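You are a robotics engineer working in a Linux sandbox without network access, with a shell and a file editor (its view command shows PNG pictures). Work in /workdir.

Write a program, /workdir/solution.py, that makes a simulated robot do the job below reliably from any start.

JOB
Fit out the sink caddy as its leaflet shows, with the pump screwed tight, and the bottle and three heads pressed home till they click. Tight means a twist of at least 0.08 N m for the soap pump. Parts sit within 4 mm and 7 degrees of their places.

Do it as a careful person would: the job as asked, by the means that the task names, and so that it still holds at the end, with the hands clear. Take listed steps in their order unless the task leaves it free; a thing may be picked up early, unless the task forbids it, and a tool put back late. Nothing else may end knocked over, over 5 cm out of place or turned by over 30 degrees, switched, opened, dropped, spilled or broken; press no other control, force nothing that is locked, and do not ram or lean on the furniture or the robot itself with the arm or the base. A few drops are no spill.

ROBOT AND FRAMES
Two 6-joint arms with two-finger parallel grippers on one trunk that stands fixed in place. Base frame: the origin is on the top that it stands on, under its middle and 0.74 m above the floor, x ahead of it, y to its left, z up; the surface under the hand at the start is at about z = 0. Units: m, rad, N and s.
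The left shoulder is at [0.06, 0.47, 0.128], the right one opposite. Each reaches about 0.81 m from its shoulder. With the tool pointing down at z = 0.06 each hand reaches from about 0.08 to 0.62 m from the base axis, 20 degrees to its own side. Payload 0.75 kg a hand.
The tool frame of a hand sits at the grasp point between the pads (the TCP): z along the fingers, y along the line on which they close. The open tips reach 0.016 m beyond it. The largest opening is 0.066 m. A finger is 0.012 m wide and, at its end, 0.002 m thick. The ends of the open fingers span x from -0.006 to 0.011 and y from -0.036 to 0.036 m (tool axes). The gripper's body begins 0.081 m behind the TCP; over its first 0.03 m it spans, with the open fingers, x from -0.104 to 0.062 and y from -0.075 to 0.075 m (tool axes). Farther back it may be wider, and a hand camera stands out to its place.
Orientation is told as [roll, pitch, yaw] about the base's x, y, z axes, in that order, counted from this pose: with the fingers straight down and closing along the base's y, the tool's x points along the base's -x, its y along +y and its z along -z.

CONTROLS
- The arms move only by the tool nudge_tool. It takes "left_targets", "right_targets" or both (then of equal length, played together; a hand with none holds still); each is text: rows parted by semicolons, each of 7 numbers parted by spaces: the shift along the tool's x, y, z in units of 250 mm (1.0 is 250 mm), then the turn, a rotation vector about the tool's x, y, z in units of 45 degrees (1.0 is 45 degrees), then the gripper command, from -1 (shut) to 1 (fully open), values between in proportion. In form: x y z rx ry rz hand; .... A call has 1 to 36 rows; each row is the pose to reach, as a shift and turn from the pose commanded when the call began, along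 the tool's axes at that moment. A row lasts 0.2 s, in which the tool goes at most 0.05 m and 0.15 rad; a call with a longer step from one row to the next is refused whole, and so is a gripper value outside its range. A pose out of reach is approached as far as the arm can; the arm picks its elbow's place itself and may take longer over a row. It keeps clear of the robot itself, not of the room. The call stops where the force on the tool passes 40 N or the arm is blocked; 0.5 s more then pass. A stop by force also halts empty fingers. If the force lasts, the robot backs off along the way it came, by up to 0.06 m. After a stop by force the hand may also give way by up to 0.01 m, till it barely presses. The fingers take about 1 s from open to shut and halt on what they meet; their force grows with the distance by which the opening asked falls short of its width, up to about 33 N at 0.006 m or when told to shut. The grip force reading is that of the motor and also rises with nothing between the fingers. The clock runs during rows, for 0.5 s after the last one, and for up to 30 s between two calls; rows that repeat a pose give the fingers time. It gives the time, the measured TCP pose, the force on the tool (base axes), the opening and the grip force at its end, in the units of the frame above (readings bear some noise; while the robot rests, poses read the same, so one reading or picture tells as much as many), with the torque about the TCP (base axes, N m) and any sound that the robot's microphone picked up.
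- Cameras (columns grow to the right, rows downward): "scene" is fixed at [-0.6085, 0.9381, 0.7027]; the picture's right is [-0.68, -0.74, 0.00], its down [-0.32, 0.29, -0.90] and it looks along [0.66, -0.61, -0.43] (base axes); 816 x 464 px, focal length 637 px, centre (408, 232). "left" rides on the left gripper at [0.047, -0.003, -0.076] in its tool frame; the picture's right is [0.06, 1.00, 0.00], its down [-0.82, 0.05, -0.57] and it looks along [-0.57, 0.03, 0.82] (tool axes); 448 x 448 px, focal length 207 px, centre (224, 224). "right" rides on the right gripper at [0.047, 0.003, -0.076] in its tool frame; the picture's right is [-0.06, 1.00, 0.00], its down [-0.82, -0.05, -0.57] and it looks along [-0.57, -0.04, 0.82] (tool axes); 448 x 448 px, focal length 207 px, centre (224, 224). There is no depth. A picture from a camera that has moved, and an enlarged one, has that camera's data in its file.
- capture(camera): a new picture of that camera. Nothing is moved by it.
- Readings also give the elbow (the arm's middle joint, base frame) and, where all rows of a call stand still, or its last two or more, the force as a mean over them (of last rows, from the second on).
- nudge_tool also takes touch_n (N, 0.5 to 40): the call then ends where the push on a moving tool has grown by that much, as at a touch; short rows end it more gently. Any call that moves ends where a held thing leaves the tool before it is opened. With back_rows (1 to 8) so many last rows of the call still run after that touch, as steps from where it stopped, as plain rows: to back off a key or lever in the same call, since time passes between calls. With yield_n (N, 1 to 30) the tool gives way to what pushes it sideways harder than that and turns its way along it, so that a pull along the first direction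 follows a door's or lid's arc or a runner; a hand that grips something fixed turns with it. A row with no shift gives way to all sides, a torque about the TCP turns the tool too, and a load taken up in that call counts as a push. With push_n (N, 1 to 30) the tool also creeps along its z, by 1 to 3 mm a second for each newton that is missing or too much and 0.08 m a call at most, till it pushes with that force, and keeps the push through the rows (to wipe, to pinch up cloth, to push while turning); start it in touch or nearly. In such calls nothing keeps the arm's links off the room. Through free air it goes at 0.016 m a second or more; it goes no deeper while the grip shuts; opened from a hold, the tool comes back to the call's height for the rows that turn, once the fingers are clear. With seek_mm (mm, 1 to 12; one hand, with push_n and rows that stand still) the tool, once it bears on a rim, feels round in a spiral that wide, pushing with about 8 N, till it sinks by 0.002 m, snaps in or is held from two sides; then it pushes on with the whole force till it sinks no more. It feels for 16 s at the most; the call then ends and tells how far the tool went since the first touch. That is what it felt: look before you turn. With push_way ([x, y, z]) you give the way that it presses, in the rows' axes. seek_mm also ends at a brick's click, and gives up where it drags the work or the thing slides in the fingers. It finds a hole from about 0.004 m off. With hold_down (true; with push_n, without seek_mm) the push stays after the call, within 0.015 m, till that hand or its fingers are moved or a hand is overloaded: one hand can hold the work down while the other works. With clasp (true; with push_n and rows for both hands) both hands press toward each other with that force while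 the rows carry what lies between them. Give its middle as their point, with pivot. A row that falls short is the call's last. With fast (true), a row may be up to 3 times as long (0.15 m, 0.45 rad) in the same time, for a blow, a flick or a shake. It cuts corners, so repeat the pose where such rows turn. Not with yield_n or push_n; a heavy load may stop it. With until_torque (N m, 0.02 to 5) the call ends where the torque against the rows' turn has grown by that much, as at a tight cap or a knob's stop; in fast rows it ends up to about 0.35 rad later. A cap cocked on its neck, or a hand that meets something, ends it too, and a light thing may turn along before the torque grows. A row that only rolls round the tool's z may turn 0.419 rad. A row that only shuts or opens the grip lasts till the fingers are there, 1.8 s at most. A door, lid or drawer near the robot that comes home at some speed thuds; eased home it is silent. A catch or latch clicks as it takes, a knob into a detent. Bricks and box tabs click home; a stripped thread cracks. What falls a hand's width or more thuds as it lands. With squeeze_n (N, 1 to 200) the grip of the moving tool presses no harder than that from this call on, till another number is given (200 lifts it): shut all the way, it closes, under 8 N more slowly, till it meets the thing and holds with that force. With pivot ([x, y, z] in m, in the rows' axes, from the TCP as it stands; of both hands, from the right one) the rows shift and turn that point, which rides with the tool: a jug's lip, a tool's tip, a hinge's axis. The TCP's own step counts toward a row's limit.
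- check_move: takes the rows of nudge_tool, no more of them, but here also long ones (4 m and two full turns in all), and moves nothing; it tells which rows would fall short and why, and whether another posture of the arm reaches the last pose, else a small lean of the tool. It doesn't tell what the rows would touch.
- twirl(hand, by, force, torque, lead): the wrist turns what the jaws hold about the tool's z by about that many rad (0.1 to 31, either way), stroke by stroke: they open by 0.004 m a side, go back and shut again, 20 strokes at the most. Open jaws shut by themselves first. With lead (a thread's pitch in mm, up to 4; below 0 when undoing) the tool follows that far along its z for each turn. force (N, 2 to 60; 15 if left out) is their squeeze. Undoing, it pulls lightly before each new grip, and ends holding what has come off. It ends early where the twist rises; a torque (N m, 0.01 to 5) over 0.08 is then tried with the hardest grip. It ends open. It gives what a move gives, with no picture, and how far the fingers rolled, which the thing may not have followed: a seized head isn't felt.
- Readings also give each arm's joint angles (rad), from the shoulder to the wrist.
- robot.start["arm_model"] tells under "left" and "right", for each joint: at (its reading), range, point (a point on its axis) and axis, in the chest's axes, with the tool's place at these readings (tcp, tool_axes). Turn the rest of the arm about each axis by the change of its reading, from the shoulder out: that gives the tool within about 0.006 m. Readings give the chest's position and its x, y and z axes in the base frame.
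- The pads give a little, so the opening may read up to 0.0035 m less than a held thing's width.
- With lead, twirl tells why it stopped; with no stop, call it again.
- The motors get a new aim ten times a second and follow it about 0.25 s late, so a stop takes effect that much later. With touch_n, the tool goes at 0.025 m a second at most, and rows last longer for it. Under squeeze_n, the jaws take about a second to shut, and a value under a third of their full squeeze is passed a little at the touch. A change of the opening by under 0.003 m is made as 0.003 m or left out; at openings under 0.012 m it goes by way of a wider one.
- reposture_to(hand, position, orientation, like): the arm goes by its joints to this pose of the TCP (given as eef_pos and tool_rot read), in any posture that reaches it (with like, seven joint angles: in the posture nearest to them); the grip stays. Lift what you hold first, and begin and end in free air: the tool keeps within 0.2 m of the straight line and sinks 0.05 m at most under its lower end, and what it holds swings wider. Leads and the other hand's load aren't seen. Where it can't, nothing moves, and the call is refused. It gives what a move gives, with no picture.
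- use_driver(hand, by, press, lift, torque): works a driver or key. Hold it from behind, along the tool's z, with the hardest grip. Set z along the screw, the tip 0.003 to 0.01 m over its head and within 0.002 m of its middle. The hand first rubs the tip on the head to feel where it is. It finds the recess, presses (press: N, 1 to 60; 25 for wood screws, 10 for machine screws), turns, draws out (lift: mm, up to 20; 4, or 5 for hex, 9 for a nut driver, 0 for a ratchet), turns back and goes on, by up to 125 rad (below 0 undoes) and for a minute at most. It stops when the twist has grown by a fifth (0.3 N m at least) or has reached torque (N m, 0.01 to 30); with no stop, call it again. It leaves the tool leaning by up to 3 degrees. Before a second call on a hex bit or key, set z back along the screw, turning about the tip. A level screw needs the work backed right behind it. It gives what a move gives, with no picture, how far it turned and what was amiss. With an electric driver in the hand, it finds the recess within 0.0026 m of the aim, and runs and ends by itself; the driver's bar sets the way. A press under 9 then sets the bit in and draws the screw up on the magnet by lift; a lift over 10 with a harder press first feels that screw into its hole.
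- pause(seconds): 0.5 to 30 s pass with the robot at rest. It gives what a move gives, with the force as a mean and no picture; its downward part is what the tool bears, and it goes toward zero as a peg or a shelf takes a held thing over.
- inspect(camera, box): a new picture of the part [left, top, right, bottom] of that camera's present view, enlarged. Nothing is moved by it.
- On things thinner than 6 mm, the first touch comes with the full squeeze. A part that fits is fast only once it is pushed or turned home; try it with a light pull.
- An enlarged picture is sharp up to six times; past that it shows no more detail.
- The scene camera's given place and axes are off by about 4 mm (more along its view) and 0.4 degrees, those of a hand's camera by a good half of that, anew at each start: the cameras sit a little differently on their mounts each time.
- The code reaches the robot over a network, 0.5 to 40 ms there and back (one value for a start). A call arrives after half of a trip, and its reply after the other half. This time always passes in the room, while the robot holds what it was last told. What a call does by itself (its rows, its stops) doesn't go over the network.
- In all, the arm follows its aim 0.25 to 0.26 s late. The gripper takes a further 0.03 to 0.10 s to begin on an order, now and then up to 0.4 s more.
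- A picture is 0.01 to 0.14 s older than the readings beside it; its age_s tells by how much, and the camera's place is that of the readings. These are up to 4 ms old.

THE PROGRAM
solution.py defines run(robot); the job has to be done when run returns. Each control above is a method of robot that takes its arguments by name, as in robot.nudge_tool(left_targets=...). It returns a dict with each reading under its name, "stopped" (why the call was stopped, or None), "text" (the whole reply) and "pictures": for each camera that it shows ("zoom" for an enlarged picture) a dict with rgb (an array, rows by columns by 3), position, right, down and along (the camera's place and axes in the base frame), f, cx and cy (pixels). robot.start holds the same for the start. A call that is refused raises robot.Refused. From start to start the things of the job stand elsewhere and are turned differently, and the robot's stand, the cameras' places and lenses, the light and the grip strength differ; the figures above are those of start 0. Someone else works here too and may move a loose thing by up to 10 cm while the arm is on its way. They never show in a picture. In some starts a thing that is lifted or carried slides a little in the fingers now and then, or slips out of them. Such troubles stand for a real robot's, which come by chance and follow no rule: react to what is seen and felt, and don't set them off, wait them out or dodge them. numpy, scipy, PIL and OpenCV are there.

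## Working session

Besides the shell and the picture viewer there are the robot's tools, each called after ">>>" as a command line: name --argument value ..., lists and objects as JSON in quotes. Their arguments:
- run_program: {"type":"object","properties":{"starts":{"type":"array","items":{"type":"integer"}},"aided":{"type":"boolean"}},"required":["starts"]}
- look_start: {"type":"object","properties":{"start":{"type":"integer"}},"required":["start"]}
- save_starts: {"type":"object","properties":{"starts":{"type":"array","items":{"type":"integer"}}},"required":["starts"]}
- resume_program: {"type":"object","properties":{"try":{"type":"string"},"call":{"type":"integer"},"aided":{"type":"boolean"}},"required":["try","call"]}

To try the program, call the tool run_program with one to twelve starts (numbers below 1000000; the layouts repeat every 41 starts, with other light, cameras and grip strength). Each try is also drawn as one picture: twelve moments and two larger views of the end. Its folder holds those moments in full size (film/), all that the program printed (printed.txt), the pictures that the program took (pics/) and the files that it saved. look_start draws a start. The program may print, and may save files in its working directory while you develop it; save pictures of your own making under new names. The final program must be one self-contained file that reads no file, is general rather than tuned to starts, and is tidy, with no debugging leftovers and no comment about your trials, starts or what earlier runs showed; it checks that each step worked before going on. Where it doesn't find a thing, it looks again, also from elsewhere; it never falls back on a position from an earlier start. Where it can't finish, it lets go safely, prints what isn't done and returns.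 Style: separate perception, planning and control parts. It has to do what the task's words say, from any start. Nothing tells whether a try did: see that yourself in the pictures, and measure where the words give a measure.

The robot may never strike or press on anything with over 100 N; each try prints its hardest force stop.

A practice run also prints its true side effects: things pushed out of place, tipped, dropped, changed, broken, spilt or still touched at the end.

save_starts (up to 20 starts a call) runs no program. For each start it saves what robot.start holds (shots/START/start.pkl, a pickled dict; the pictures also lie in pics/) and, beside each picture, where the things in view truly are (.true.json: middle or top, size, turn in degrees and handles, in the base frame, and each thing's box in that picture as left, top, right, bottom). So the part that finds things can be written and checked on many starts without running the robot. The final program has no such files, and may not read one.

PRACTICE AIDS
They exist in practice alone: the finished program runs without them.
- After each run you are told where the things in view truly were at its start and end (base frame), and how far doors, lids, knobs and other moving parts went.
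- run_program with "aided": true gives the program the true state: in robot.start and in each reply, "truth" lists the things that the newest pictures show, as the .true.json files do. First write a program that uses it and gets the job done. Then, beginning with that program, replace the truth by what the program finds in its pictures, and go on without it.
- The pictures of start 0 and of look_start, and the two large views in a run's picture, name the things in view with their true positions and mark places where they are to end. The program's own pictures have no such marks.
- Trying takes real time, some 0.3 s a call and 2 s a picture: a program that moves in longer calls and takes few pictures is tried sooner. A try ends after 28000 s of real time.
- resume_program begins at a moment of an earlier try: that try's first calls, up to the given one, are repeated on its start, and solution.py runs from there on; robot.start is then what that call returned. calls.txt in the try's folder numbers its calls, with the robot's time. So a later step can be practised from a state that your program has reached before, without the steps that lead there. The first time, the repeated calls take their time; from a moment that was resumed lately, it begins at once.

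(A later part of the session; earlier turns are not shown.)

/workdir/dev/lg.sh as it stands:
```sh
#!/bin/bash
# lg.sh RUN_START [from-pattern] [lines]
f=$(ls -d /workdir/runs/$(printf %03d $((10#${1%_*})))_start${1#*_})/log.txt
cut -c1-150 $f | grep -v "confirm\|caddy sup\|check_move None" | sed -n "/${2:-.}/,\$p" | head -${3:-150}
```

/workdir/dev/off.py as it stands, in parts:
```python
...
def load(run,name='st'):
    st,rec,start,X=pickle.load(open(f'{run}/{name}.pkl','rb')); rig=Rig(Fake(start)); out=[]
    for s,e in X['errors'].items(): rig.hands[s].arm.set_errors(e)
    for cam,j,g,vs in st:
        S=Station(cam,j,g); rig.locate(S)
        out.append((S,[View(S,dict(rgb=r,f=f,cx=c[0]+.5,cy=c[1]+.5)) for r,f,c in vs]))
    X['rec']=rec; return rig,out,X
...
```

```bash
cd /workdir; cat dev/src/90_job*; cat dev/src/70_control*
```

```text
# ======================================================================================
# The job
# ======================================================================================

ATTEMPTS = 10
ATTEMPTS = 4  #DEV


class Job(Fitter):
    """Takes the parts in the leaflet's order, checks each and copes with what goes wrong."""

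    def __init__(self, robot):
        super().__init__(robot)
        self.shunned, self.step, self.moved = {}, None, set()

    def route(self, part, *layouts):
        """The planner for a part among the other things as they stand now, or as in the layouts."""
        terrain = self.terrain_with(*layouts or [self.world.layout(part)])
        spaces = {hand.side: Space(hand.arm, terrain, arm_balls(self.rig.other(hand).arm, PARKED))
                  for hand in self.hands}
        seat = self.world.planned(part)[part.parent] @ part.seat if layouts else self.world.seat_of(part)
        return Route(spaces, part, seat, self.shunned)

    def attempt(self, purpose, stance):
        """Notes the step that is being tried, so that another is preferred if it fails."""
        self.step = (purpose, stance.side, stance.hold)
        LOG("  ", purpose, stance.side, "lean", round(np.degrees(np.arccos(min(1, -stance.tool[2, 2])))), "up", stance.upward, "cost", round(stance.cost, 2), stance.tool[:3, 3] * 1e3)  #DEV
        return stance

    def in_the_way(self, part):
        """The part that has to be moved now so that this one can be picked up in its turn, if any."""
        layout = {**self.world.layout(part), **self.world.planned(part)}
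        if not self.route(part, layout).blocked():
            return None
        near = [other for other in self.world.loose() if length(other.pose[:3, 3] - part.pose[:3, 3]) < 0.2]
        return next((other for other in sorted(near, key=lambda other: other is not part)
                     if other not in self.moved and not self.route(other, self.world.layout(other)).blocked()
                     and (other is part or not self.route(part, {**layout, other: None}).blocked())), None)

    def move_aside(self, part):
        """Sets a part, in a hand or on the table, down where it will be free in its turn."""
        later = self.route(part, self.world.layout(part), self.world.planned(part))
        if part.pose is not None:
            now = self.route(part, self.world.layout(part))
            index = later.aside(now.options, now.starts.cost[0] + now.penalty("pick", now.options))[0]
            self.pick(part, self.attempt("pick", now.starts.stance(0, index)))
        hand = self.carrier()
        self.set_down(hand, self.attempt("table", later.aside([(hand.side, hand.load.hold)], np.zeros(1))[1]))

    def make_room(self, part):
        """Sees to it that this part and all later ones can be picked up."""
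        if self.carrier() and self.carrier().load.part is not part:
            self.move_aside(self.carrier().load.part)
        for other in map(self.in_the_way, [] if self.carrier() else self.world.loose()):
            if other:
                self.moved.add(other)
                self.move_aside(other)

    def bring(self, part):
        """Takes the part, by as many changes of grip as it needs, into its seat. Returns the hand."""
        for _ in range(8):
            hand = self.carrier()
            if hand is None:
                self.pick(part, self.attempt("pick", self.route(part).from_rest()))
                checkpoint(self, "picked")  #DEV
                continue
            purpose, stance = self.route(part).from_hand(hand.side, hand.load.hold)
            if purpose == "seat":
                self.insert(hand, self.attempt(purpose, stance))
                return hand
            if purpose == "table":
                self.set_down(hand, self.attempt(purpose, stance))
            else:
                self.hand_over(hand, self.attempt(purpose, stance[0]), stance[1])
        raise Trouble(f"the {part.name} did not get to its place")

    def settle(self, part):
        """Takes hold of a part that stands in its parent and pushes it home. Returns the hand."""
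        stance = self.attempt("seat", self.route(part).in_place())
        seats = self.world.seat_of(part) @ part.kind.symmetries
        place = seats[np.argmax(np.trace(inverse(stance.place) @ seats, axis1=1, axis2=2))]
        hand = self.take(part, stance)
        self.push_home(hand, place)
        self.release(hand, stance, place)
        return hand

    def secure(self):
        """Presses the latched parts home again if a latch was heard to let go."""
        latched = self.world.latched()
        for part in dict.fromkeys(map(self.world.topmost, latched)):
            if self.rig.latches < len(latched):
                self.verify(self.press_again(part, self.attempt("seat", self.route(part).in_place())), part)
        self.rig.latches = len(latched)

    def fit_part(self, part):
        """One try at fitting a part; it counts as fitted once it is seen to sit right."""
        self.make_room(part)
        if part.pose is None and not self.carrier():
            raise Trouble(f"the {part.name} was not found")
        if part.rider_of is not part.parent:
            self.verify(self.bring(part), part)
        elif not self.world.sits_right(part):
            self.verify(self.settle(part), part)
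        checkpoint(self, "released")  #DEV
        self.secure()
        if part.fastening == "screw" and not part.fast and self.world.misfit(part)[0] < 9 * MM:
            self.verify(self.screw(part, self.attempt("turn", self.route(part).for_turning())), part)
            self.secure()
        part.fitted = self.world.sits_right(part)

    def retreat(self):
        """Lets go of all that is not safely held and takes both hands out of the way."""
        for hand in self.hands:
            if hand.load and hand.load.part.rider_of:
                hand.load.part.pose, hand.load = hand.tool @ hand.load.pose, None
            if not hand.holds():
                hand.load = None
                self.rig.grip(hand, min(hand.gap + 10 * MM, OPEN))
        for hand in sorted(self.hands, key=lambda hand: -hand.tool[2, 3]):
            with suppress(Trouble):
                self.draw_back(hand, hand.tool, np.clip(0.17 - hand.tool[2, 3], 0.04, HOVER), 1)
            self.go(hand, PARKED)
            if not hand.load:
                self.rig.grip(hand, OPEN)

    def empty_hands(self):
        for hand in self.hands:
            if hand.load:
                self.put_away(hand)
                self.go(hand, PARKED)

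    def prepare(self):
        self.rise()
        self.take_stock(self.get_bearings())

    def finish(self, part):
        self.shunned, lost_track, carried = {}, False, None
        for _ in range(ATTEMPTS):
            self.step = None
            try:
                if lost_track:
                    self.retreat()
                    if self.carrier() and self.carrier().load is carried:
                        self.empty_hands()
                    carried = self.carrier() and self.carrier().load
                    self.take_stock(self.overviews())
                    lost_track = False
                checkpoint(self, part.name)  #DEV
                self.fit_part(part)
                if part.fitted:
                    return
                raise Stuck(f"the {part.name} does not sit right yet")
            except Trouble as trouble:
                print(f"Trying again: {trouble}.")
                LOG("TROUBLE", self.rig.robot.n, trouble)  #DEV
                lost_track = not isinstance(trouble, Stuck)
                self.shunned[self.step] = self.shunned.get(self.step, 0.0) + (3.0 if isinstance(trouble, OutOfReach) else 0.5)
        raise Trouble(f"the {part.name} could not be fitted")

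    def work(self):
        try:
            self.prepare()
            for part in self.world.parts:
                if not part.fitted:
                    self.finish(part)
        except Trouble as trouble:
            print(f"Giving up: {trouble}.")
        for step in (self.retreat, self.empty_hands):
            with suppress(Trouble):
                step()
        undone = [part.name for part in self.world.parts if not part.fitted]
        print("Not done: " + ", ".join(undone) + "." if undone else "All parts are fitted.")


def run(robot):
    cv2.setNumThreads(1)
    Job(robot).work()


# ======================================================================================
# Control: the two arms, their grippers and the cameras
# ======================================================================================

DEADBAND = np.array([0.8, 0.8, 1, 2, 2, 4]) * 1e-3
STIFFNESS = np.array([50, 285, 265, 25, 55, 15])


@dataclass
class Load:
    """A part in a hand: the hold by which it was taken, its pose in the tool frame, the opening at
    which it was taken and the sideways correction of the aim while it is pushed."""
    part: Thing
    hold: Hold
    pose: np.ndarray
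    gap: float
    trim: np.ndarray = 0.0

    @cached_property
    def shape(self):
        """The part's shape in the grip, where foam is as narrow as the fingers stand."""
        shape, across = self.part.shape, np.abs(self.hold.tool[:3, 1])
        return shape.scaled(1 - across * (1 - self.gap / self.hold.width)) if self.part.kind.soft else shape


class Hand:
    """One arm with its gripper: its last readings and what it was last told (aim, as joint
    angles). adrift means that the robot has changed that command by itself."""

    def __init__(self, side, start):
        self.side, self.arm = side, Kinematics(side, start)
        self.opening = 1.0
        self.load = None
        self.aim = None
        self.adrift = False
        self.read(start)

    def read(self, reply):
        self.q = self.arm.joints(reply, self.side)
        self.gap = reply[self.side + "_finger_gap"]
        self.force = np.array(reply.get(self.side + "_mean force", reply[self.side + "_wrist_force"]))

    @property
    def tool(self):
        return self.arm.tool(self.q)

    def holds(self):
        """Whether the fingers still stand about as they did when they took their load."""
        return self.load is not None and self.gap > 0.6 * self.load.gap


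class Rig:
    """The robot's controls in terms of joint paths, true poses and views. latches counts the
    clicks that were heard, less the pops with which a latch lets go."""

    def __init__(self, robot):
        self.robot = robot
        self.hands = {side: Hand(side, robot.start) for side in SIDES}
        self.pictures = {name: (p["f"], np.array([p["cx"], p["cy"]]), np.array(p["rgb"].shape[1::-1]))
                         for name, p in robot.start["pictures"].items()}
        self.scene_pose = camera_pose(robot.start["pictures"]["scene"])
        self.latches = 0

    def other(self, hand):
        return self.hands[SIDES[1 - SIDES.index(hand.side)]]

    def call(self, control, **arguments):
        try:
            reply = getattr(self.robot, control)(**arguments)
        except self.robot.Refused as refusal:
            raise Trouble(f"{control} was refused: {refusal}") from None
        if "left_eef_pos" in reply:
            for hand in self.hands.values():
                hand.read(reply)
        for sound in re.findall("snap|click|pop", str(reply.get("heard"))):
            self.latches += -1 if sound == "pop" else 1
        return reply

    def set_aim(self, hand, q):
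        """Makes the arm's command known exactly by stating it anew."""
        T = hand.arm.told_tool(q)
        R = (T @ DOWNWARD)[:3, :3]
        angles = [np.arctan2(R[2, 1], R[2, 2]), -np.arcsin(R[2, 0]), np.arctan2(R[1, 0], R[0, 0])]
        self.call("reposture_to", hand=hand.side, position=T[:3, 3].tolist(),
                  orientation=[float(a) for a in angles], like=np.insert(q, 2, 0).tolist())
        hand.aim, hand.adrift = q, False

    def rows(self, hand, aims):
        """The rows for as many of the aims (joint angles) as one call can take."""
        steps = inverse(hand.arm.told_tool(hand.aim)) @ hand.arm.told_tool(aims[:36])
        turns = np.array([vector_of(T[:3, :3]) for T in steps])
        count = 1 + np.argmax(np.r_[length(turns[:-1]) > 2.4, True])
        return [" ".join(f"{value:.6f}" for value in (*(T[:3, 3] / 0.25), *(turn / (45 * DEG)), hand.opening))
                for T, turn in zip(steps[:count], turns)]

    def send(self, hand, aims, **options):
        """Plays one row for each of the aims; returns the last reply."""
        while len(aims):
            rows = self.rows(hand, aims)
            reply = self.call("nudge_tool", **{hand.side + "_targets": "; ".join(rows)}, **options)
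            if reply["stopped"] or any("out of reach" in key for key in reply):
                hand.aim, hand.adrift = hand.q, True
                raise Trouble(reply["stopped"] or "the arm fell short of a pose")
            hand.aim, aims = aims[len(rows) - 1], aims[len(rows):]
        MOVE(hand, reply)  #DEV
        return reply

    def check_reach(self, hand, T):
        q = hand.arm.reach(T[None], hand.q, 1.2)[0]
        rows = self.rows(hand, np.linspace(hand.aim, q - hand.arm.droop(q)[0], 8)[1:])
        if "fall short" in self.call("check_move", **{hand.side + "_targets": "; ".join(rows)})["text"]:
            raise OutOfReach("the arm cannot go all the way to the part")

    def grip(self, hand, gap, squeeze=200):
        hand.opening = 2 * gap / OPEN - 1
        self.send(hand, hand.aim[None], squeeze_n=squeeze)

    def pinch(self, hand, soft):
        """Shuts the fingers: hard, or lightly and with time for foam to give."""
        for _ in range(6 if soft else 1):
            gap = hand.gap
            self.grip(hand, 0, 8 if soft else 200)
            if abs(gap - hand.gap) < 0.5 * MM:
                break

    def slide(self, hand, *poses, speed=0.08, **options):
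        """Takes the tool straight to each of the poses in turn."""
        way = []
        for start, end in zip((hand.tool, *poses), poses):
            twist = twist_between(start, end)
            shares = np.linspace(0, 1, int(length(twist[:3]) / (4 * MM) + length(twist[3:]) / 0.03) + 2)
            way += [nudged(start, share * twist) for share in shares]
        self.follow(hand, hand.arm.reach(np.array(way), hand.q), speed, **options)

    def ease(self, hand, T, rounds=1, tolerance=0.6 * MM):
        """Corrects the command by the joints' misses, allowing for their friction, till the
        tool is at T. Returns the tool's miss."""
        q = hand.arm.reach(T[None], hand.q)[0]
        sag, lag = hand.arm.droop(q)
        for _ in range(rounds):
            distance = length(hand.tool[:3, 3] - T[:3, 3])
            miss = q - hand.q
            if distance < tolerance and np.abs(miss).max() < 0.012:
                break
            leaning = np.clip((hand.aim - hand.q + sag) / lag, -1, 1)
            change = (np.abs(miss) > DEADBAND) * (miss + 0.8 * lag * (np.sign(miss) - leaning))
            self.send(hand, np.linspace(hand.aim, hand.aim + change, int(distance / (6 * MM) + np.abs(miss).max() / 0.05) + 3)[1:])
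        return hand.tool[:3, 3] - T[:3, 3]

    def bear(self, hand, T, point, forces):
        """Aims the tool at T and, one row each, bears on the point with the forces (N)."""
        q = hand.arm.reach(T[None], hand.q)[0]
        sag, lag = hand.arm.droop(q)
        J = hand.arm.jacobian(q, point)
        sinking = np.clip(np.linalg.solve(J, [0, 0, -1, 0, 0, 0]), -1, 1)
        aims = q - sag + 0.6 * lag * sinking + forces @ J[:3] / STIFFNESS
        ramp = np.linspace(hand.aim, aims[0], int(np.abs(aims[0] - hand.aim).max() / 0.03) + 1, endpoint=False)[1:]
        self.send(hand, np.vstack([ramp, aims]))

    def follow(self, hand, path, speed=0.22, rest=1, **options):
        """Goes along a dense path of joint angles, easing in and out."""
        sag, lag = hand.arm.droop(path)
        ahead = np.zeros_like(path)
        for k in range(1, len(path)):
            ahead[k] = np.clip(ahead[k - 1] + (path[k] - path[k - 1]) / 0.01, -1, 1)
        aims = densely([hand.aim, *(path - sag + 0.8 * lag * ahead)[1:]], 0.05)
        tools = hand.arm.told_tool(aims)
        turns = length(np.diff(tools[:, :3, :3], axis=0).reshape(-1, 9)) / np.sqrt(2)
        rows = np.r_[0, np.cumsum(np.maximum.reduce([
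            length(np.diff(tools[:, :3, 3], axis=0)) / (0.2 * speed), turns / min(0.135, 1.2 * speed),
            np.abs(np.diff(aims, axis=0)).max(1) / 0.2]) + 1e-9)]
        count = int(rows[-1]) + 3
        pace = np.minimum(np.minimum(np.arange(count), np.arange(count)[::-1]) * 0.4 + 0.3, 1.0)
        while pace.sum() < rows[-1]:
            pace = np.insert(pace, count // 2, 1.0)
        at = np.r_[np.cumsum(pace) / pace.sum(), np.ones(rest)] * rows[-1]
        return self.send(hand, np.stack([np.interp(at, rows, column) for column in aims.T], -1), **options)

    def twirl(self, hand, **arguments):
        """Turns what is between the fingers; tells whether the twist rose to the torque."""
        reply = self.call("twirl", hand=hand.side, **arguments)
        hand.aim, hand.adrift = hand.q - hand.arm.droop(hand.q)[0], True
        hand.opening = min(2 * hand.gap / OPEN - 1, 1.0)
        return "rose to the torque" in (reply["stopped"] or "")

    def station(self, camera):
        station = Station(camera, {s: h.q for s, h in self.hands.items()}, {s: h.gap for s, h in self.hands.items()})
        self.locate(station)
        return station

    def locate(self, station):
        """Works out from the present calibration where the station's camera and the robot were."""
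        arms = {side: hand.arm for side, hand in self.hands.items()}
        arm = arms.get(station.camera)
        station.pose = arm.tool(station.joints[station.camera]) @ arm.mount if arm else self.scene_pose
        station.robot = Solids.joined([POLE.solids] + [
            arm_solids(arms[side], station.joints[side], station.gaps[side]) for side in SIDES])

    def picture(self, station, box=None):
        if box is None:
            return View(station, self.call("capture", camera=station.camera)["pictures"][station.camera])
        return View(station, self.call("inspect", camera=station.camera, box=[int(b) for b in box])["pictures"]["zoom"])

    def close_up(self, station, points):
        """An enlarged picture that holds the points, as far as the camera sees them."""
        focal, centre, size = self.pictures[station.camera]
        local = apply(inverse(station.pose), points)
        pixels = np.clip(centre + focal * local[:, :2] / np.maximum(local[:, 2:], 0.01), 0, size)
        low, high = pixels.min(0), pixels.max(0)
        span = size * np.clip(np.max((high - low + 10) / size), 1 / 6, 1)
        corner = np.clip((low + high - span) / 2, 0, size - span)
        return self.picture(station, np.r_[corner, corner + span])
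```

```bash
cd /workdir; cat dev/src/15_parts* dev/src/45_world*; dev/lg.sh 45_23 | tail -n +121 | tail -40
```

```text
@dataclass(eq=False)
class Hold:
    """A way to grip a part: the tool's pose in the part's frame and the width between the pads."""
    tool: np.ndarray
    width: float
    cost: float = 0.0

    @property
    def gap(self):
        return min(self.width + 12 * MM, OPEN)


def holds(height, back, width, leans, headings=(0,), cost=0.0, aside=0):
    """Holds aimed at a point of the part's axis, or aside (mm) of it, leaning about the closing line
    by each of the leans (degrees) either way. back (mm) keeps the TCP short of that point."""
    return [Hold(spin(2, heading * DEG) @ shift(np.sign(lean) * aside * MM, 0, height * MM) @ spin(1, lean * DEG)
                 @ DOWNWARD @ shift(z=-back * MM), width * MM, cost)
            for heading in headings for lean in sorted({*leans, *(-a for a in leans)})]


def lying(height, side=0):
    """The rest of a part whose axis lies level at this height (mm)."""
    return shift(z=height * MM) @ spin(1, np.pi / 2) @ spin(2, side * DEG)


@dataclass(eq=False)
class Kind:
    """What is known about a sort of thing. turns: how often it looks the same in a full turn
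    about its z. rests: its poses on a table; it may be set down in the first `stable` of them.
    mouth: the height of the rim with which it meets its parent last."""
    shape: Shape
    turns: int = 1
    rests: tuple = (np.eye(4),)
    holds: list = ()
    stable: int = 1
    reversible: bool = False
    soft: bool = False
    mouth: float = 0.0

    @cached_property
    def symmetries(self):
        turned = spin(2, np.arange(self.turns) * 2 * np.pi / self.turns)
        over = shift(*self.shape.centre) @ spin(1, np.pi) @ shift(*-self.shape.centre)
        return np.concatenate([turned, turned @ over]) if self.reversible else turned

    def repeats(self, T):
        """How often it looks the same in a full turn about the vertical when it rests at T."""
        return self.turns if abs(T[2, 2]) > 0.9 else 1 + self.reversible


ROUND = 24
STANDING = np.eye(4)
LEANS = (0, 15, 30, 42, 54, 70, 90)


def handle_kind(shape, neck):
    return Kind(shape, ROUND, (STANDING, lying(12.85)), holds(neck, 0, 17, LEANS[:5]) + holds(neck - 6, 8, 17, LEANS[3:], cost=0.2))


KINDS = {
    "caddy": Kind(CADDY),
    "block": Kind(BLOCK),
    "leaflet": Kind(LEAFLET),
    "divider": Kind(DIVIDER, 2, (lying(1.9),),
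                    holds(50, 8.5, 4, LEANS[:4], (90,)) + holds(28, 32, 4, (42, 54), (90,), 0.3)
                    + holds(28, 28, 4, (70, 90), (90,), 0.3) + holds(49, 8.5, 4, (1, 15, 30, 42, 54), (90,), 0.2, 20),
                    stable=0),
    "bottle": Kind(BOTTLE, 4, (STANDING, lying(26.8)), holds(61, 3, 54, LEANS) + holds(41, 8, 54, (90,), cost=0.2)
                   + holds(22, 3, 54, (90, 110, 126), cost=0.3), stable=2),
    "pump": Kind(PUMP, ROUND, (lying(17),), holds(73, 9, 34, LEANS) + holds(51, 4, 6, (90, 115), cost=0.4)
                 + holds(91, 6, 16, (90,), cost=0.4), mouth=62 * MM),
    "pump head": Kind(PUMP_HEAD, 1, (STANDING,), holds(14, 6, 26, LEANS[:4], (0, 25, 155, 180, 205, 335))),
    "dish handle": handle_kind(DISH_HANDLE, 73),
    "cup handle": handle_kind(CUP_HANDLE, 84),
    "dish head": Kind(DISH_HEAD, ROUND, (STANDING, lying(21)), holds(24, 6, 42, LEANS)),
    "cup head": Kind(CUP_HEAD, ROUND, (STANDING, lying(20)), holds(38, 3, 40, LEANS) + holds(32, 10, 40, (90,), cost=0.2)
                     + holds(8, 8, 30, (90, 110), cost=0.4), stable=2),
    "pad": Kind(PAD, 2, (STANDING, lying(12.4), lying(27.6, 90)), holds(68, 10, 55, (7, 22, *LEANS)) + holds(74, 10, 55, (0, 7, 15, 22), cost=0.2)
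                + holds(42.5, 10, 55, (70, 90), cost=0.1) + holds(68, 6, 25, LEANS[3:], (90,), 0.5),
                stable=2, reversible=True, soft=True),
}


@dataclass(eq=False)
class Thing:
    """A thing on the table. paints names, for each piece of its shape, the main colour and then
    lesser ones. A part has a seat: its pose on its parent once fitted; entry is how far above the
    seat it first meets anything. rider_of is the thing that it now stands in or on, and packed its
    pose in the packing block for as long as it is there. fast: it has clicked or is screwed tight."""
    name: str
    kind: Kind
    paints: tuple
    parent: "Thing" = None
    seat: np.ndarray = None
    entry: float = 0.0
    fastening: str = None
    pose: np.ndarray = None
    rider_of: "Thing" = None
    packed: np.ndarray = None
    fast: bool = False
    fitted: bool = False

    @property
    def shape(self):
        return self.kind.shape

    @property
    def depth(self):
        """How far it has to be lifted straight up to come free."""
        return 8 * MM + (self.entry if self.rider_of is self.parent else 20 * MM * bool(self.rider_of))


def kit():
    """The caddy, block and leaflet, then the parts in the leaflet's order."""
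    things = {name: Thing(name, KINDS[name], (paint,)) for name, paint in (
        ("caddy", "white black"), ("leaflet", "white tan black red pink orange yellow blue sky"), ("block", "tan white"))}

    def add(name, kind, paints, parent, x, z, entry, fastening=None):
        things[name] = Thing(name, KINDS[kind], tuple(paints.split(",")), things[parent],
                             shift(x * MM, 0, z * MM), entry * MM, fastening)

    for name, x, packed in zip(("first divider", "second divider"), SLOT_X, (0, -45)):
        add(name, "divider", "white", "caddy", x, FLOOR, 42 - FLOOR)
        things[name].packed = shift(packed * MM, 0, 4 * MM)
    add("bottle", "bottle", "orange white tan black, orange", "caddy", BOTTLE_X, FLOOR, 42 - FLOOR, "click")
    add("pump", "pump", "white, black, black, white", "bottle", 0, 21, 75, "screw")
    add("pump head", "pump head", "black", "pump", 0, 92, 12, "click")
    add("dish handle", "dish handle", "white", "caddy", HOLE_X[0], FLOOR, 42 - FLOOR)
    add("cup handle", "cup handle", "pink", "caddy", HOLE_X[1], FLOOR, 42 - FLOOR)
    add("dish head", "dish head", "white, white, sky white blue black", "dish handle", 0, 95, 12, "click")
    add("cup head", "cup head", "pink", "cup handle", 0, 115, 12, "click")
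    for colour, x in zip(("blue", "yellow", "red"), PAD_X):
        add(colour + " pad", "pad", colour + " white" + {"blue": " sky", "yellow": " tan", "red": ""}[colour],
            "caddy", x, FLOOR, 56)
    return things


# ======================================================================================
# Perception: the model of the table
# ======================================================================================

SEARCH_ORDER = ("leaflet", "block", "first divider", "second divider", "bottle", "blue pad", "yellow pad",
                "red pad", "cup head", "cup handle", "dish head", "pump", "dish handle", "pump head")


def levelled(T):
    return shift(*T[:2, 3]) @ spin(2, np.arctan2(T[1, 0], T[0, 0]))


def fit_rider(thing, T, views, blockers, reach):
    """Fits a thing that stands loosely in another."""
    guess = Guess(thing.shape, T, certainty(reach / 3, (2 * DEG, 2 * DEG, 2 * DEG)), thing.shape.centre * [1, 1, 0.3])
    fit([guess], views, narrowing(reach), blockers)
    return guess


class World:
    """Where the table ends and where each thing is; a thing in a hand or lost has no pose."""

    def __init__(self):
        self.things = kit()
        self.caddy, self.block = self.things["caddy"], self.things["block"]
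        self.parts = [thing for thing in self.things.values() if thing.parent]
        self.edges = None

    def present(self, *without):
        return [thing for thing in self.things.values() if thing.pose is not None and thing not in without]

    def loose(self):
        return [part for part in self.parts if part.pose is not None and part.rider_of is None]

    def latched(self):
        return [part for part in self.parts if part.fast and part.fastening == "click"]

    def topmost(self, thing):
        return next((self.topmost(rider) for rider in self.present() if rider.rider_of is thing), thing)

    def layout(self, *without):
        return {thing: thing.pose for thing in self.present(*without)}

    def solids(self, *without):
        placed = [thing.shape.solids.placed(thing.pose, 0.7 * MM) for thing in self.present(*without)]
        return [Solids.joined(placed)] if placed else []

    def put(self, thing, T):
        """Notes a thing's new pose; what stands in it goes along."""
        for rider in self.present():
            if rider.rider_of is thing and thing.pose is not None:
                self.put(rider, T @ inverse(thing.pose) @ rider.pose)
        thing.pose = T

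    def planned(self, part):
        """Where the parts before this one will be when its turn has come."""
        poses = {self.caddy: self.caddy.pose}
        for earlier in self.parts[:self.parts.index(part)]:
            poses[earlier] = poses[earlier.parent] @ earlier.seat
        return poses

    def seat_of(self, part):
        """The part's pose when fitted: on its parent, and turned as the caddy is."""
        seat = part.parent.pose @ part.seat
        ahead = (inverse(seat) @ self.caddy.pose)[:2, 0]
        return seat @ spin(2, np.arctan2(ahead[1], ahead[0]))

    def misfit(self, part):
        """How far the part is off its seat: upward, sideways and in angle."""
        offs = inverse(self.seat_of(part)) @ part.pose @ part.kind.symmetries
        off = offs[np.argmax(np.trace(offs, axis1=1, axis2=2))]
        away = apply(off, part.shape.centre) - part.shape.centre
        angle = angle_between(off[:3, 2], UP) if part.kind.turns == ROUND else length(vector_of(off[:3, :3]))
        return away[2], length(away[:2]), angle

    def sits_right(self, part):
        """Whether the part is on its seat. What has clicked cannot be far off, however it looks."""
        height, aside, angle = self.misfit(part)
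        slack = 1.0 if not part.fastening else 2.0 if part.fastening == "click" else 1.5
        return (part.fast or not part.fastening) and abs(height) < 2 * MM * slack \
            and aside < 3.2 * MM * slack and angle < 5.5 * DEG * slack

    def refine(self, thing, views, blockers, reach):
        """A guess of the thing's pose near the known one."""
        return (fit_rider if thing.rider_of else refit)(thing, thing.pose, views, blockers, reach)

    def find_over_seat(self, part, views, blockers):
        """The best guess of a part that stands anywhere between its seat and its entry."""
        sunk = self.misfit(part)[0]
        best = fit_rider(part, part.pose, views, blockers, 5 * MM)
        for height in np.arange(0, part.entry + 4 * MM, 7 * MM):
            if best.support < 0.8:
                guess = fit_rider(part, raised(part.pose, height - sunk), views, blockers, 7 * MM)
                best = max(best, guess, key=lambda guess: guess.support)
        return best

    def confirm(self, thing, scan):
        """Whether the scan shows the thing about where it was; refines its pose."""
        views, blockers = scan.facing(apply(thing.pose, thing.shape.centre), 0), self.solids(thing)
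        if thing.parent and thing.rider_of is thing.parent:
            guess = self.find_over_seat(thing, views, blockers)
        else:
            guess = self.refine(thing, views, blockers, 5 * MM)
        there = guess.support > 0.6 or guess.support > 0.45 and scan.likeness(thing, guess.pose) > 0.5
        LOG("   confirm", thing.name, round(guess.support, 2), round(guess.seen, 2), round(scan.likeness(thing, guess.pose), 2))  #DEV
        if there:
            self.put(thing, guess.pose)
        return there

    def follow_caddy(self, scan, overviews):
        """Finds the caddy anew, near where it was."""
        last = self.caddy.pose
        yaws = np.arctan2(last[1, 0], last[0, 0]) + np.arange(-12, 13) * 4 * DEG
        matches = [match_caddy(views[0], last[:2, 3], (0.13, 0.13), yaws) for views in overviews]
        for merit, near in sorted(matches, key=lambda match: -match[0])[:5]:
            if merit > 0.05:
                self.put(self.caddy, near)
                if self.confirm(self.caddy, scan):
                    return
        self.put(self.caddy, last)
        raise Trouble("the caddy was not found again")

    def seek(self, thing, scan):
        """Looks for a thing in the packing block, if it came in it, and on the table."""
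        thing.rider_of, thing.fast = None, False
        if thing.packed is not None and self.block.pose is not None:
            thing.pose, thing.rider_of = self.block.pose @ thing.packed, self.block
            if not self.confirm(thing, scan):
                thing.pose = thing.rider_of = None
        if thing.pose is None:
            guess = scan.search(thing, self.edges, self.solids())
            thing.pose = guess.pose if guess else None
        if thing.pose is not None:
            scan.explain(thing.shape, thing.pose)
        LOG("   seek", thing.name, None if thing.pose is None else apply(thing.pose, thing.shape.centre) * 1e3)  #DEV

    def take_stock(self, overviews, held):
        """Confirms what was known and searches for the rest. Returns what was not found."""
        scan = Scan([view for group in overviews for view in group[1:]])
        self.edges = self.edges or scan.table_edges()
        scan.confine(self.edges)
        if not self.confirm(self.caddy, scan):
            self.follow_caddy(scan, overviews)
        loose = [thing for thing in map(self.things.get, SEARCH_ORDER) if not thing.fitted and thing not in held]
        lost = [thing for thing in loose if thing.pose is None or not self.confirm(thing, scan)]
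        for thing in lost:
            thing.pose = None
        for thing in self.present():
            scan.explain(thing.shape, thing.pose)
        for thing in lost:
            self.seek(thing, scan)
        return [thing for thing in lost if thing.pose is None]
```

```bash
cd /workdir; for r in 038_start23 038_start1 038_start2 038_start3 045_start23; do echo == $r; grep -n -E "heard|twirl|CHECKPOINT (bottle|pump)|TROUBLE" runs/$r/printed.txt | cut -c1-200 | head -40; done; cat dev/lg.sh; python3 -c "
import json;d=json.load(open('shots/23/pics/000_scene.true.json'));print(json.dumps(d)[:900])"
```

```text
== 038_start23
== 038_start1
== 038_start2
== 038_start3
== 045_start23
#!/bin/bash
# lg.sh RUN_START [from-pattern] [lines]
f=$(ls -d /workdir/runs/$(printf %03d $((10#${1%_*})))_start${1#*_})/log.txt
cut -c1-150 $f | grep -v "confirm\|caddy sup\|check_move None" | sed -n "/${2:-.}/,\$p" | head -${3:-150}
{"time_s": 0.0, "things": [{"name": "sink caddy", "centre": [0.419, -0.032, 0.021], "size": [0.3, 0.088, 0.042], "yaw": 97.0, "tilt": 0, "foot_top_z": [0.0, 0.042], "box": [393, 226, 496, 293]}, {"name": "caddy divider", "centre": [0.341, 0.382, 0.032], "size": [0.004, 0.069, 0.056], "yaw": -55.0, "tilt": 0, "foot_top_z": [0.004, 0.06], "box": [294, 315, 331, 338]}, {"name": "caddy divider", "centre": [0.367, 0.345, 0.032], "size": [0.004, 0.069, 0.056], "yaw": -55.0, "tilt": 0, "foot_top_z": [0.004, 0.06], "box": [304, 303, 339, 325]}, {"name": "washing-up pad", "centre": [0.212, 0.182, 0.013], "size": [0.026, 0.056, 0.085], "yaw": -41.0, "tilt": 90, "foot_top_z": [0.0, 0.026], "box": [417, 312, 462, 347]}, {"name": "washing-up pad", "centre": [0.14, -0.003, 0.013], "size": [0.026, 0.056, 0.085], "yaw": -10.0, "tilt": 90, "foot_top_z": [0.0, 0.026], "box":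 [507, 296, 556, 327]}, {"name"
```

```bash
cd /workdir; cat dev/src/devtools.py 2>/dev/null || cat dev/devtools.py; cat dev/x9.py; ls runs/045_start23 runs/045_start23/film
```

```text
# ---- dev only ----
import pickle, time, os, sys, glob, json
np.set_printoptions(suppress=True, precision=2, linewidth=200)


class Log:
    def __init__(s, robot):
        s.robot = robot; s.start = robot.start; s.Refused = robot.Refused; s.n = 0; s.log = []; s.keep('start', {}, robot.start, 0)

    def keep(s, name, kw, r, dt):
        r = dict(r); r['pictures'] = {c: {k: v for k, v in p.items() if k != 'rgb'} for c, p in r.get('pictures', {}).items()}
        s.log.append((s.n, name, kw, r, dt))

    def __getattr__(s, name):
        def f(**kw):
            t = time.time(); r = getattr(s.robot, name)(**kw); s.n += 1; s.keep(name, kw, r, time.time() - t); return r
        return f

    def save(s):
        pickle.dump(s.log, open('log.pkl', 'wb'))


def overlay(view, items, scale=2, blockers=(), robot=False, crop=None):
    im = cv2.resize(view.rgb[..., ::-1], None, fx=scale, fy=scale, interpolation=cv2.INTER_CUBIC)
    for k, (shape, T) in enumerate(items):
        pts = apply(T, shape.outline(T, view.eye, max(1 * MM, 5 / scale * view.pixel_size(T[:3, 3])))[0])
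        if not len(pts): continue
        seen = view.shows(pts, blockers) if not robot else np.ones(len(pts), bool)
        for u, s in zip(view.project(pts)[0], seen):
            if view.holds(u, 0): cv2.circle(im, tuple(((u + .5) * scale * 16 - 8).astype(int)), 14, (0, 0, 255) if s else (255, 128, 0), -1, cv2.LINE_AA, 4)
    return im


REC = []; KEPT = []


def dump(rig, groups, name='st.pkl', **extra):
    st = [(v[0].station.camera, v[0].station.joints, v[0].station.gaps, [(w.rgb, w.focal, w.centre) for w in v]) for v in groups]
    pickle.dump((st, REC, rig.robot.start, dict(errors={s: h.arm.errors for s, h in rig.hands.items()}, **extra)), open(name, 'wb'))


def true_poses(TT, colours=None):
    """poses of the kit from a truth list (dev only)"""
    P = {}; pads = 0; divs = 0
    for t in TT:
        n = t['name']; c = np.array(t['centre']); Y = spin(2, t['yaw'] * DEG)
        name = {'sink caddy': 'caddy', 'packing block': 'block', 'caddy leaflet': 'leaflet', 'dish soap bottle': 'bottle', 'soap pump': 'pump', 'pump head': 'pump head', 'dish brush handle': 'dish handle', 'cup brush handle': 'cup handle', 'dish brush head': 'dish head', 'cup brush head': 'cup head'}.get(n)
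        if n == 'washing-up pad': name = ('blue', 'yellow', 'red')[pads] + ' pad'; pads += 1
        if n == 'caddy divider': name = ('first', 'second')[divs] + ' divider'; divs += 1
        K = KINDS[name.split()[-1] if name.endswith(('pad', 'divider')) else name]
        R = Y @ (spin(2, TRUE_TURN.get(name.split()[-1] if 'pad' in name else name, 0) * DEG) @ (lying(0) if t['tilt'] > 45 else np.eye(4)))
        R[:3, 3] = c - apply(R, K.shape.centre); P[name] = R
    return P


TRUE_TURN = {'pump': 180, 'bottle': 0, 'cup head': 180}


SHOTS = [0]


def LOG(*a):
    with open('log.txt', 'a') as f: print(*a, file=f)


def SHOW(name, guess, views, ex):
    SHOTS[0] += 1; d = twist_between(guess.first, guess.frame)
    LOG('  [%d] %s sup %.2f seen %.0f moved %s mm %s deg' % (SHOTS[0], name, guess.support, guess.seen * 1e3, (d[:3] * 1e3).round(1), (d[3:] / DEG).round(1)))
    os.makedirs('see', exist_ok=True); W = ex.world; flat = lambda S: (S.planes.astype('f4'), S.sizes, S.centres, S.radii)
    thing = next(t for t in W.things.values() if name.startswith(t.name) and not name.startswith(t.name + " head"))
    pickle.dump(dict(name=thing.name, scale=np.ptp(guess.shape.points, axis=0) / np.ptp(thing.shape.points, axis=0), first=guess.first @ shift(*-guess.pivot), pose=guess.pose, prior=guess.prior, pivot=guess.pivot,
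                     views=[(cv2.imencode('.jpg', v.rgb, [1, 97])[1], v.focal, v.centre, v.station.pose, flat(v.station.robot)) for v in views],
                     others={t.name: t.pose for t in W.present(thing)}, tools=[h.tool for h in ex.hands]), open('see/%03d.pkl' % SHOTS[0], 'wb'))


def SNAP(ex, hand, tag):
    SHOTS[0] += 1; os.makedirs('see', exist_ok=True); LOG('  [%d] snap %s' % (SHOTS[0], tag))
    p = apply(hand.tool, 0.03 * UP) + 0.07 * np.vstack([np.eye(3), -np.eye(3)])
    cv2.imwrite('see/%03d.jpg' % SHOTS[0], np.vstack([cv2.resize(ex.rig.close_up(ex.rig.station('scene'), p).rgb[..., ::-1], (788, 448)), np.pad(ex.rig.picture(ex.rig.station(hand.side)).rgb[..., ::-1], ((0, 0), (0, 340), (0, 0)))]))


class Counted:
    def __init__(s, robot, n=0, start=None):
        s.robot = robot; s.start = start or robot.start; s.Refused = robot.Refused; s.n = n; s.last = robot.start; s.keys = set(s.start) | {'text', 'stopped', 'left_mean force', 'right_mean force'}

    def __getattr__(s, name):
        def f(**kw):
            s.n += 1; r = getattr(s.robot, name)(**kw)
            if 'left_eef_pos' in r: s.last = r
            new = {k: v for k, v in r.items() if k not in s.keys and not any(w in k for w in ('truth', 'times;', 'allow a turn', 'taken', 'so far'))}
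            if r['stopped'] or new: LOG('   call', s.n, name, r['stopped'], new)
            return r
        return f


def checkpoint(ex, tag):
    R = ex.rig.robot; W = ex.world
    S = dict(n=R.n, latches=ex.rig.latches, start=R.start, edges=W.edges, surveys=ex.surveys, things={n: (t.pose, t.rider_of and t.rider_of.name, t.packed, t.fitted, t.fast) for n, t in W.things.items()},
             hands={h.side: (h.arm.errors, h.q, h.gap, h.aim, h.opening, h.adrift, h.load and (h.load.part.name, (h.load.hold.tool, h.load.hold.width), h.load.pose, h.load.gap)) for h in ex.hands})
    pickle.dump(S, open('cp_%d.pkl' % R.n, 'wb')); LOG('CHECKPOINT', tag, R.n, 't', R.last['t'], 'cpu %.0f' % time.process_time())


def restore(robot, cls):
    """dev/resume.txt holds the checkpoint file to go on from"""
    if robot.start['t'] < 1: return cls(Counted(robot)), False
    S = pickle.load(open('/workdir/' + open('/workdir/dev/resume.txt').read().strip(), 'rb')); ex = cls(Counted(robot, S['n'], S['start'])); load_state(ex, S); return ex, True


def load_state(ex, S):
    W = ex.world; W.edges = S['edges']; ex.surveys = S.get('surveys', 1)
    for n, (T, r, *more) in S['things'].items():
        t = W.things[n]; t.pose = T; t.rider_of = r and W.things[r]
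        if more: t.packed, t.fitted, t.fast = (more + [False])[:3]
        else: t.fitted = bool(t.parent) and t.rider_of is t.parent
    for h in ex.hands:
        e, h.q, h.gap, h.aim, h.opening, h.adrift, l = S['hands'][h.side]; h.arm.set_errors(e)
        h.load = l and Load(W.things[l[0]], next((k for k in W.things[l[0]].kind.holds if np.allclose(k.tool, l[1][0])), Hold(*l[1])), l[2], l[3])
    ex.rig.latches = S.get('latches', len(W.latched())); ex.remap()


def MOVE(hand, reply):
    with open('moves.pkl', 'ab') as f: pickle.dump((hand.side, hand.aim, hand.q, hand.arm.droop(hand.q), hand.arm.jacobian(hand.q).T @ np.r_[hand.force, reply[hand.side + '_wrist_torque']], hand.force, bool(hand.load)), f)


def run(robot):
    cv2.setNumThreads(1); job, resumed = restore(robot, Job)
    if resumed: job.prepare = lambda: None
    job.work()
    LOG('END', job.rig.robot.n, job.rig.robot.last['t'], 'cpu %.0f' % time.process_time())
def run(robot):
    job, _ = restore(robot, Job); job.prepare = lambda: None
    del job.world.parts[5:]
    job.rig.latches = 0
    job.work()
runs/045_start23:
calls.txt
cp_323.pkl
cp_349.pkl
cp_436.pkl
cp_459.pkl
cp_542.pkl
cp_556.pkl
cp_591.pkl
film
film.png
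log.txt
moves.pkl
pics
printed.txt
see
solution.py
st2.pkl

runs/045_start23/film:
00_399s.png
01_420s.png
02_470s.png
03_495s.png
04_521s.png
05_579s.png
06_609s.png
07_696s.png
08_732s.png
09_773s.png
10_863s.png
11_871s.png
```

```bash
cd /workdir; grep -n -E "heard|twirl|CHECKPOINT (bottle|pump)|TROUBLE" runs/*/log.txt | grep -v "CHECKPOINT" | cut -c1-220 | head -80; grep -n -B14 -A6 "'pop'" runs/038_start23/log.txt | cut -c1-140
```

```text
runs/027_start0/log.txt:23:   call 325 twirl None {'fingers rolled': 4.992, 'strokes': 3}
runs/027_start0/log.txt:24:   call 326 twirl None {'fingers rolled': 4.992, 'strokes': 4}
runs/027_start0/log.txt:25:   call 327 twirl the twist at the wrist rose to the torque asked for {'fingers rolled': 2.234, 'strokes': 3}
runs/027_start0/log.txt:30:TROUBLE 334 the pump does not sit right yet
runs/027_start0/log.txt:34:TROUBLE 337 the pump is not where it was expected
runs/027_start0/log.txt:66:   call 428 twirl the twist at the wrist rose to the torque asked for {'fingers rolled': 0.0, 'strokes': 2}
runs/027_start0/log.txt:107:   call 481 nudge_tool None {'heard': 'snap'}
runs/027_start0/log.txt:206:   call 622 nudge_tool None {'heard': 'snap'}
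runs/027_start0/log.txt:215:TROUBLE 632 the dish head does not sit right yet
runs/027_start0/log.txt:235:TROUBLE 658 nudge_tool was refused: row 1 steps farther than a row can; nothing moved
runs/027_start0/log.txt:247:TROUBLE 716 the dish head in the hand is not where it was expected
runs/028_start0/log.txt:35:   call 622 nudge_tool None {'heard': 'snap'}
runs/028_start0/log.txt:45:TROUBLE 632 the dish head does not sit right yet
runs/028_start0/log.txt:59:TROUBLE 653 the dish head does not go in
runs/028_start0/log.txt:64:TROUBLE 655 the dish head in the hand is not where it was expected
runs/031_start0/log.txt:29:   call 619 nudge_tool None {'heard': 'snap'}
runs/031_start0/log.txt:52:TROUBLE 641 the fingers met something on their way in
runs/031_start0/log.txt:61:TROUBLE 681 nudge_tool was refused: row 4 steps farther than a row can; nothing moved
runs/031_start0/log.txt:62:TROUBLE 687 nudge_tool was refused: row 4 steps farther than a row can; nothing moved
runs/031_start0/log.txt:63:TROUBLE 693 nudge_tool was refused: row 4 steps farther than a row can; nothing moved
runs/033_start0/log.txt:2:TROUBLE 629 no way was found to bring the cup head to its place
runs/033_start0/log.txt:11:TROUBLE 691 no way was found to bring the cup head to its place
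runs/033_start0/log.txt:20:TROUBLE 753 no way was found to bring the cup head to its place
runs/033_start0/log.txt:29:TROUBLE 815 no way was found to bring the cup head to its place
runs/034_start0/log.txt:6:TROUBLE 633 the arm fell short of a pose
runs/034_start0/log.txt:9:TROUBLE 640 there is no free way for the arm
runs/034_start0/log.txt:17:TROUBLE 647 there is no free way for the arm
runs/034_start0/log.txt:25:TROUBLE 654 there is no free way for the arm
runs/035_start0/log.txt:42:   call 695 nudge_tool None {'heard': 'snap'}
runs/035_start0/log.txt:60:TROUBLE 719 the fingers did not get hold of the blue pad
runs/035_start0/log.txt:61:   call 727 nudge_tool None {'heard': 'thud'}
runs/035_start0/log.txt:77:TROUBLE 793 the fingers did not get hold of the blue pad
runs/035_start0/log.txt:78:   call 801 nudge_tool None {'heard': 'thud'}
runs/035_start0/log.txt:90:TROUBLE 857 the blue pad is not where it was expected
runs/035_start0/log.txt:105:TROUBLE 973 the blue pad was not found
runs/036_start0/log.txt:16:TROUBLE 732 the blue pad is not where it was expected
runs/036_start0/log.txt:36:TROUBLE 806 there is no free way for the arm
runs/036_start0/log.txt:45:TROUBLE 866 there is no free way for the arm
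runs/036_start0/log.txt:54:TROUBLE 926 there is no free way for the arm
runs/037_start0/log.txt:53:TROUBLE 792 the blue pad does not sit right yet
runs/038_start1/log.txt:125:   call 248 nudge_tool None {'heard': 'snap'}
runs/038_start1/log.txt:177:   call 316 twirl it has come off its thread and is still held {'heard': 'pop', 'fingers rolled': 2.304, 'strokes': 2}
runs/038_start1/log.txt:178:   call 317 twirl None {'fingers rolled': 4.992, 'strokes': 3}
runs/038_start1/log.txt:179:   call 318 twirl None {'fingers rolled': 4.992, 'strokes': 3}
runs/038_start1/log.txt:180:   call 319 twirl the twist at the wrist rose to the torque asked for {'fingers rolled': 0.401, 'strokes': 2}
runs/038_start1/log.txt:218:   call 366 nudge_tool None {'heard': 'snap'}
runs/038_start1/log.txt:225:TROUBLE 376 the pump is not where it was expected
runs/038_start1/log.txt:251:TROUBLE 490 the pump head was not found
runs/038_start1/log.txt:275:TROUBLE 606 the pump head was not found
runs/038_start1/log.txt:301:TROUBLE 714 the pump head was not found
runs/038_start2/log.txt:82:TROUBLE 192 the second divider does not go in
runs/038_start2/log.txt:140:   call 264 nudge_tool None {'heard': 'snap'}
runs/038_start2/log.txt:153:TROUBLE 278 the pump is not where it was expected
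runs/038_start2/log.txt:210:TROUBLE 425 the pump does not go in
runs/038_start2/log.txt:232:TROUBLE 446 the pump does not go in
runs/038_start2/log.txt:254:TROUBLE 469 the pump does not go in
runs/038_start23/log.txt:130:   call 267 nudge_tool None {'heard': 'snap'}
runs/038_start23/log.txt:166:   call 310 nudge_tool None {'heard': 'pop'}
runs/038_start23/log.txt:185:   call 338 twirl None {'fingers rolled': 4.992, 'strokes': 3}
runs/038_start23/log.txt:186:   call 339 twirl None {'fingers rolled': 4.992, 'strokes': 3}
runs/038_start23/log.txt:187:   call 340 twirl the twist at the wrist rose to the torque asked for {'fingers rolled': 2.81, 'strokes': 3}
runs/038_start23/log.txt:224:   call 386 nudge_tool None {'heard': 'snap'}
runs/038_start23/log.txt:330:   call 520 nudge_tool None {'heard': 'snap'}
runs/038_start23/log.txt:368:   call 567 nudge_tool None {'heard': 'snap'}
runs/038_start23/log.txt:435:TROUBLE 670 the blue pad does not sit right yet
runs/038_start3/log.txt:125:   call 249 nudge_tool None {'heard': 'snap'}
runs/038_start3/log.txt:181:TROUBLE 325 the pump does not go in
runs/038_start3/log.txt:205:TROUBLE 349 the pump does not go in
runs/038_start3/log.txt:230:TROUBLE 374 the pump does not go in
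runs/038_start3/log.txt:255:TROUBLE 400 the pump does not go in
runs/045_start23/log.txt:44:   call 397 twirl it has come off its thread and is still held {'heard': 'pop', 'fingers rolled': 1.047, 'strokes': 1}
runs/045_start23/log.txt:71:TROUBLE 436 the pump does not sit right yet
runs/045_start23/log.txt:94:   call 472 twirl None {'fingers rolled': 4.992, 'strokes': 3}
runs/045_start23/log.txt:95:   call 473 twirl None {'fingers rolled': 4.992, 'strokes': 3}
runs/045_start23/log.txt:96:   call 474 twirl the twist at the wrist rose to the torque asked for {'fingers rolled': 2.81, 'strokes': 3}
runs/045_start23/log.txt:98:TROUBLE 482 the caddy is not where it was expected
runs/045_start23/log.txt:144:   call 581 nudge_tool None {'heard': 'snap'}
152-  [45] caddy sup 0.97 seen 1507 moved [-0.2  0.9  0. ] mm [ 0.  0. -0.] deg
153-  [46] caddy sup 0.97 seen 2428 moved [-0.  -0.2 -0.9] mm [0.1 0.1 0.2] deg
154-  [47] bottle sup 0.95 seen 1212 moved [ 0.2 -0.2 -1.4] mm [-0.1  0.3 -0.1] deg
155-  [48] pump sup 0.93 seen 948 moved [-0.3  0.2  0.5] mm [-0.2 -0.5  0.2] deg
156-   at 8.0 [ 0.65 -0.45 84.16] [ 0.4 -1.6  2. ]
157-   at 4.0 [-0.11  0.15 78.52] [-0.4  1.3  0. ]
158-   at 0.0 [ 0.38  0.15 77.17] [-0.6 -0.5  1.3]
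159-   at -3.0 [ 0.33 -0.42 71.73] [-0.4  0.3  0.4]
160-   bear 2.0 [-3.05  0.88 62.92] [ 0.9 -0.9  0.7] 0.0329
161-   bear 2.0 [-4.35  0.36 50.16] [ 0.7 -2.3  0.5] 0.0329
162-   bear 2.0 [-5.13  0.37 38.33] [0.1 1.5 0. ] 0.0329
163-   bear 2.0 [-6.32 -0.51 27.52] [-0.7  2.5  1.4] 0.0329
164-   bear 2.0 [-6.38 -1.36 18.25] [ 0.3 -1.2  1.5] 0.0329
165-   bear 2.0 [-2.61  0.85 12.86] [-0.6  1.5  2.4] 0.0329
166:   call 310 nudge_tool None {'heard': 'pop'}
167-   bear 2.0 [-3.79  0.8   7.5 ] [0.2 0.2 3. ] 0.0329
168-   bear 2.0 [-2.88  0.51  7.33] [-0.1  0.3  2.5] 0.0329
169-   bear 3.5 [-2.21  0.46  7.14] [-0.5  0.   6.5] 0.0329
170-   bear 5.0 [-1.14  0.04  6.76] [ 0.6 -2.6  6.8] 0.0329
171-   bear 0.5 [-1.18  0.18  6.97] [ 0.26 -0.14  1.83] 0.0329
172-  [49] snap down
```

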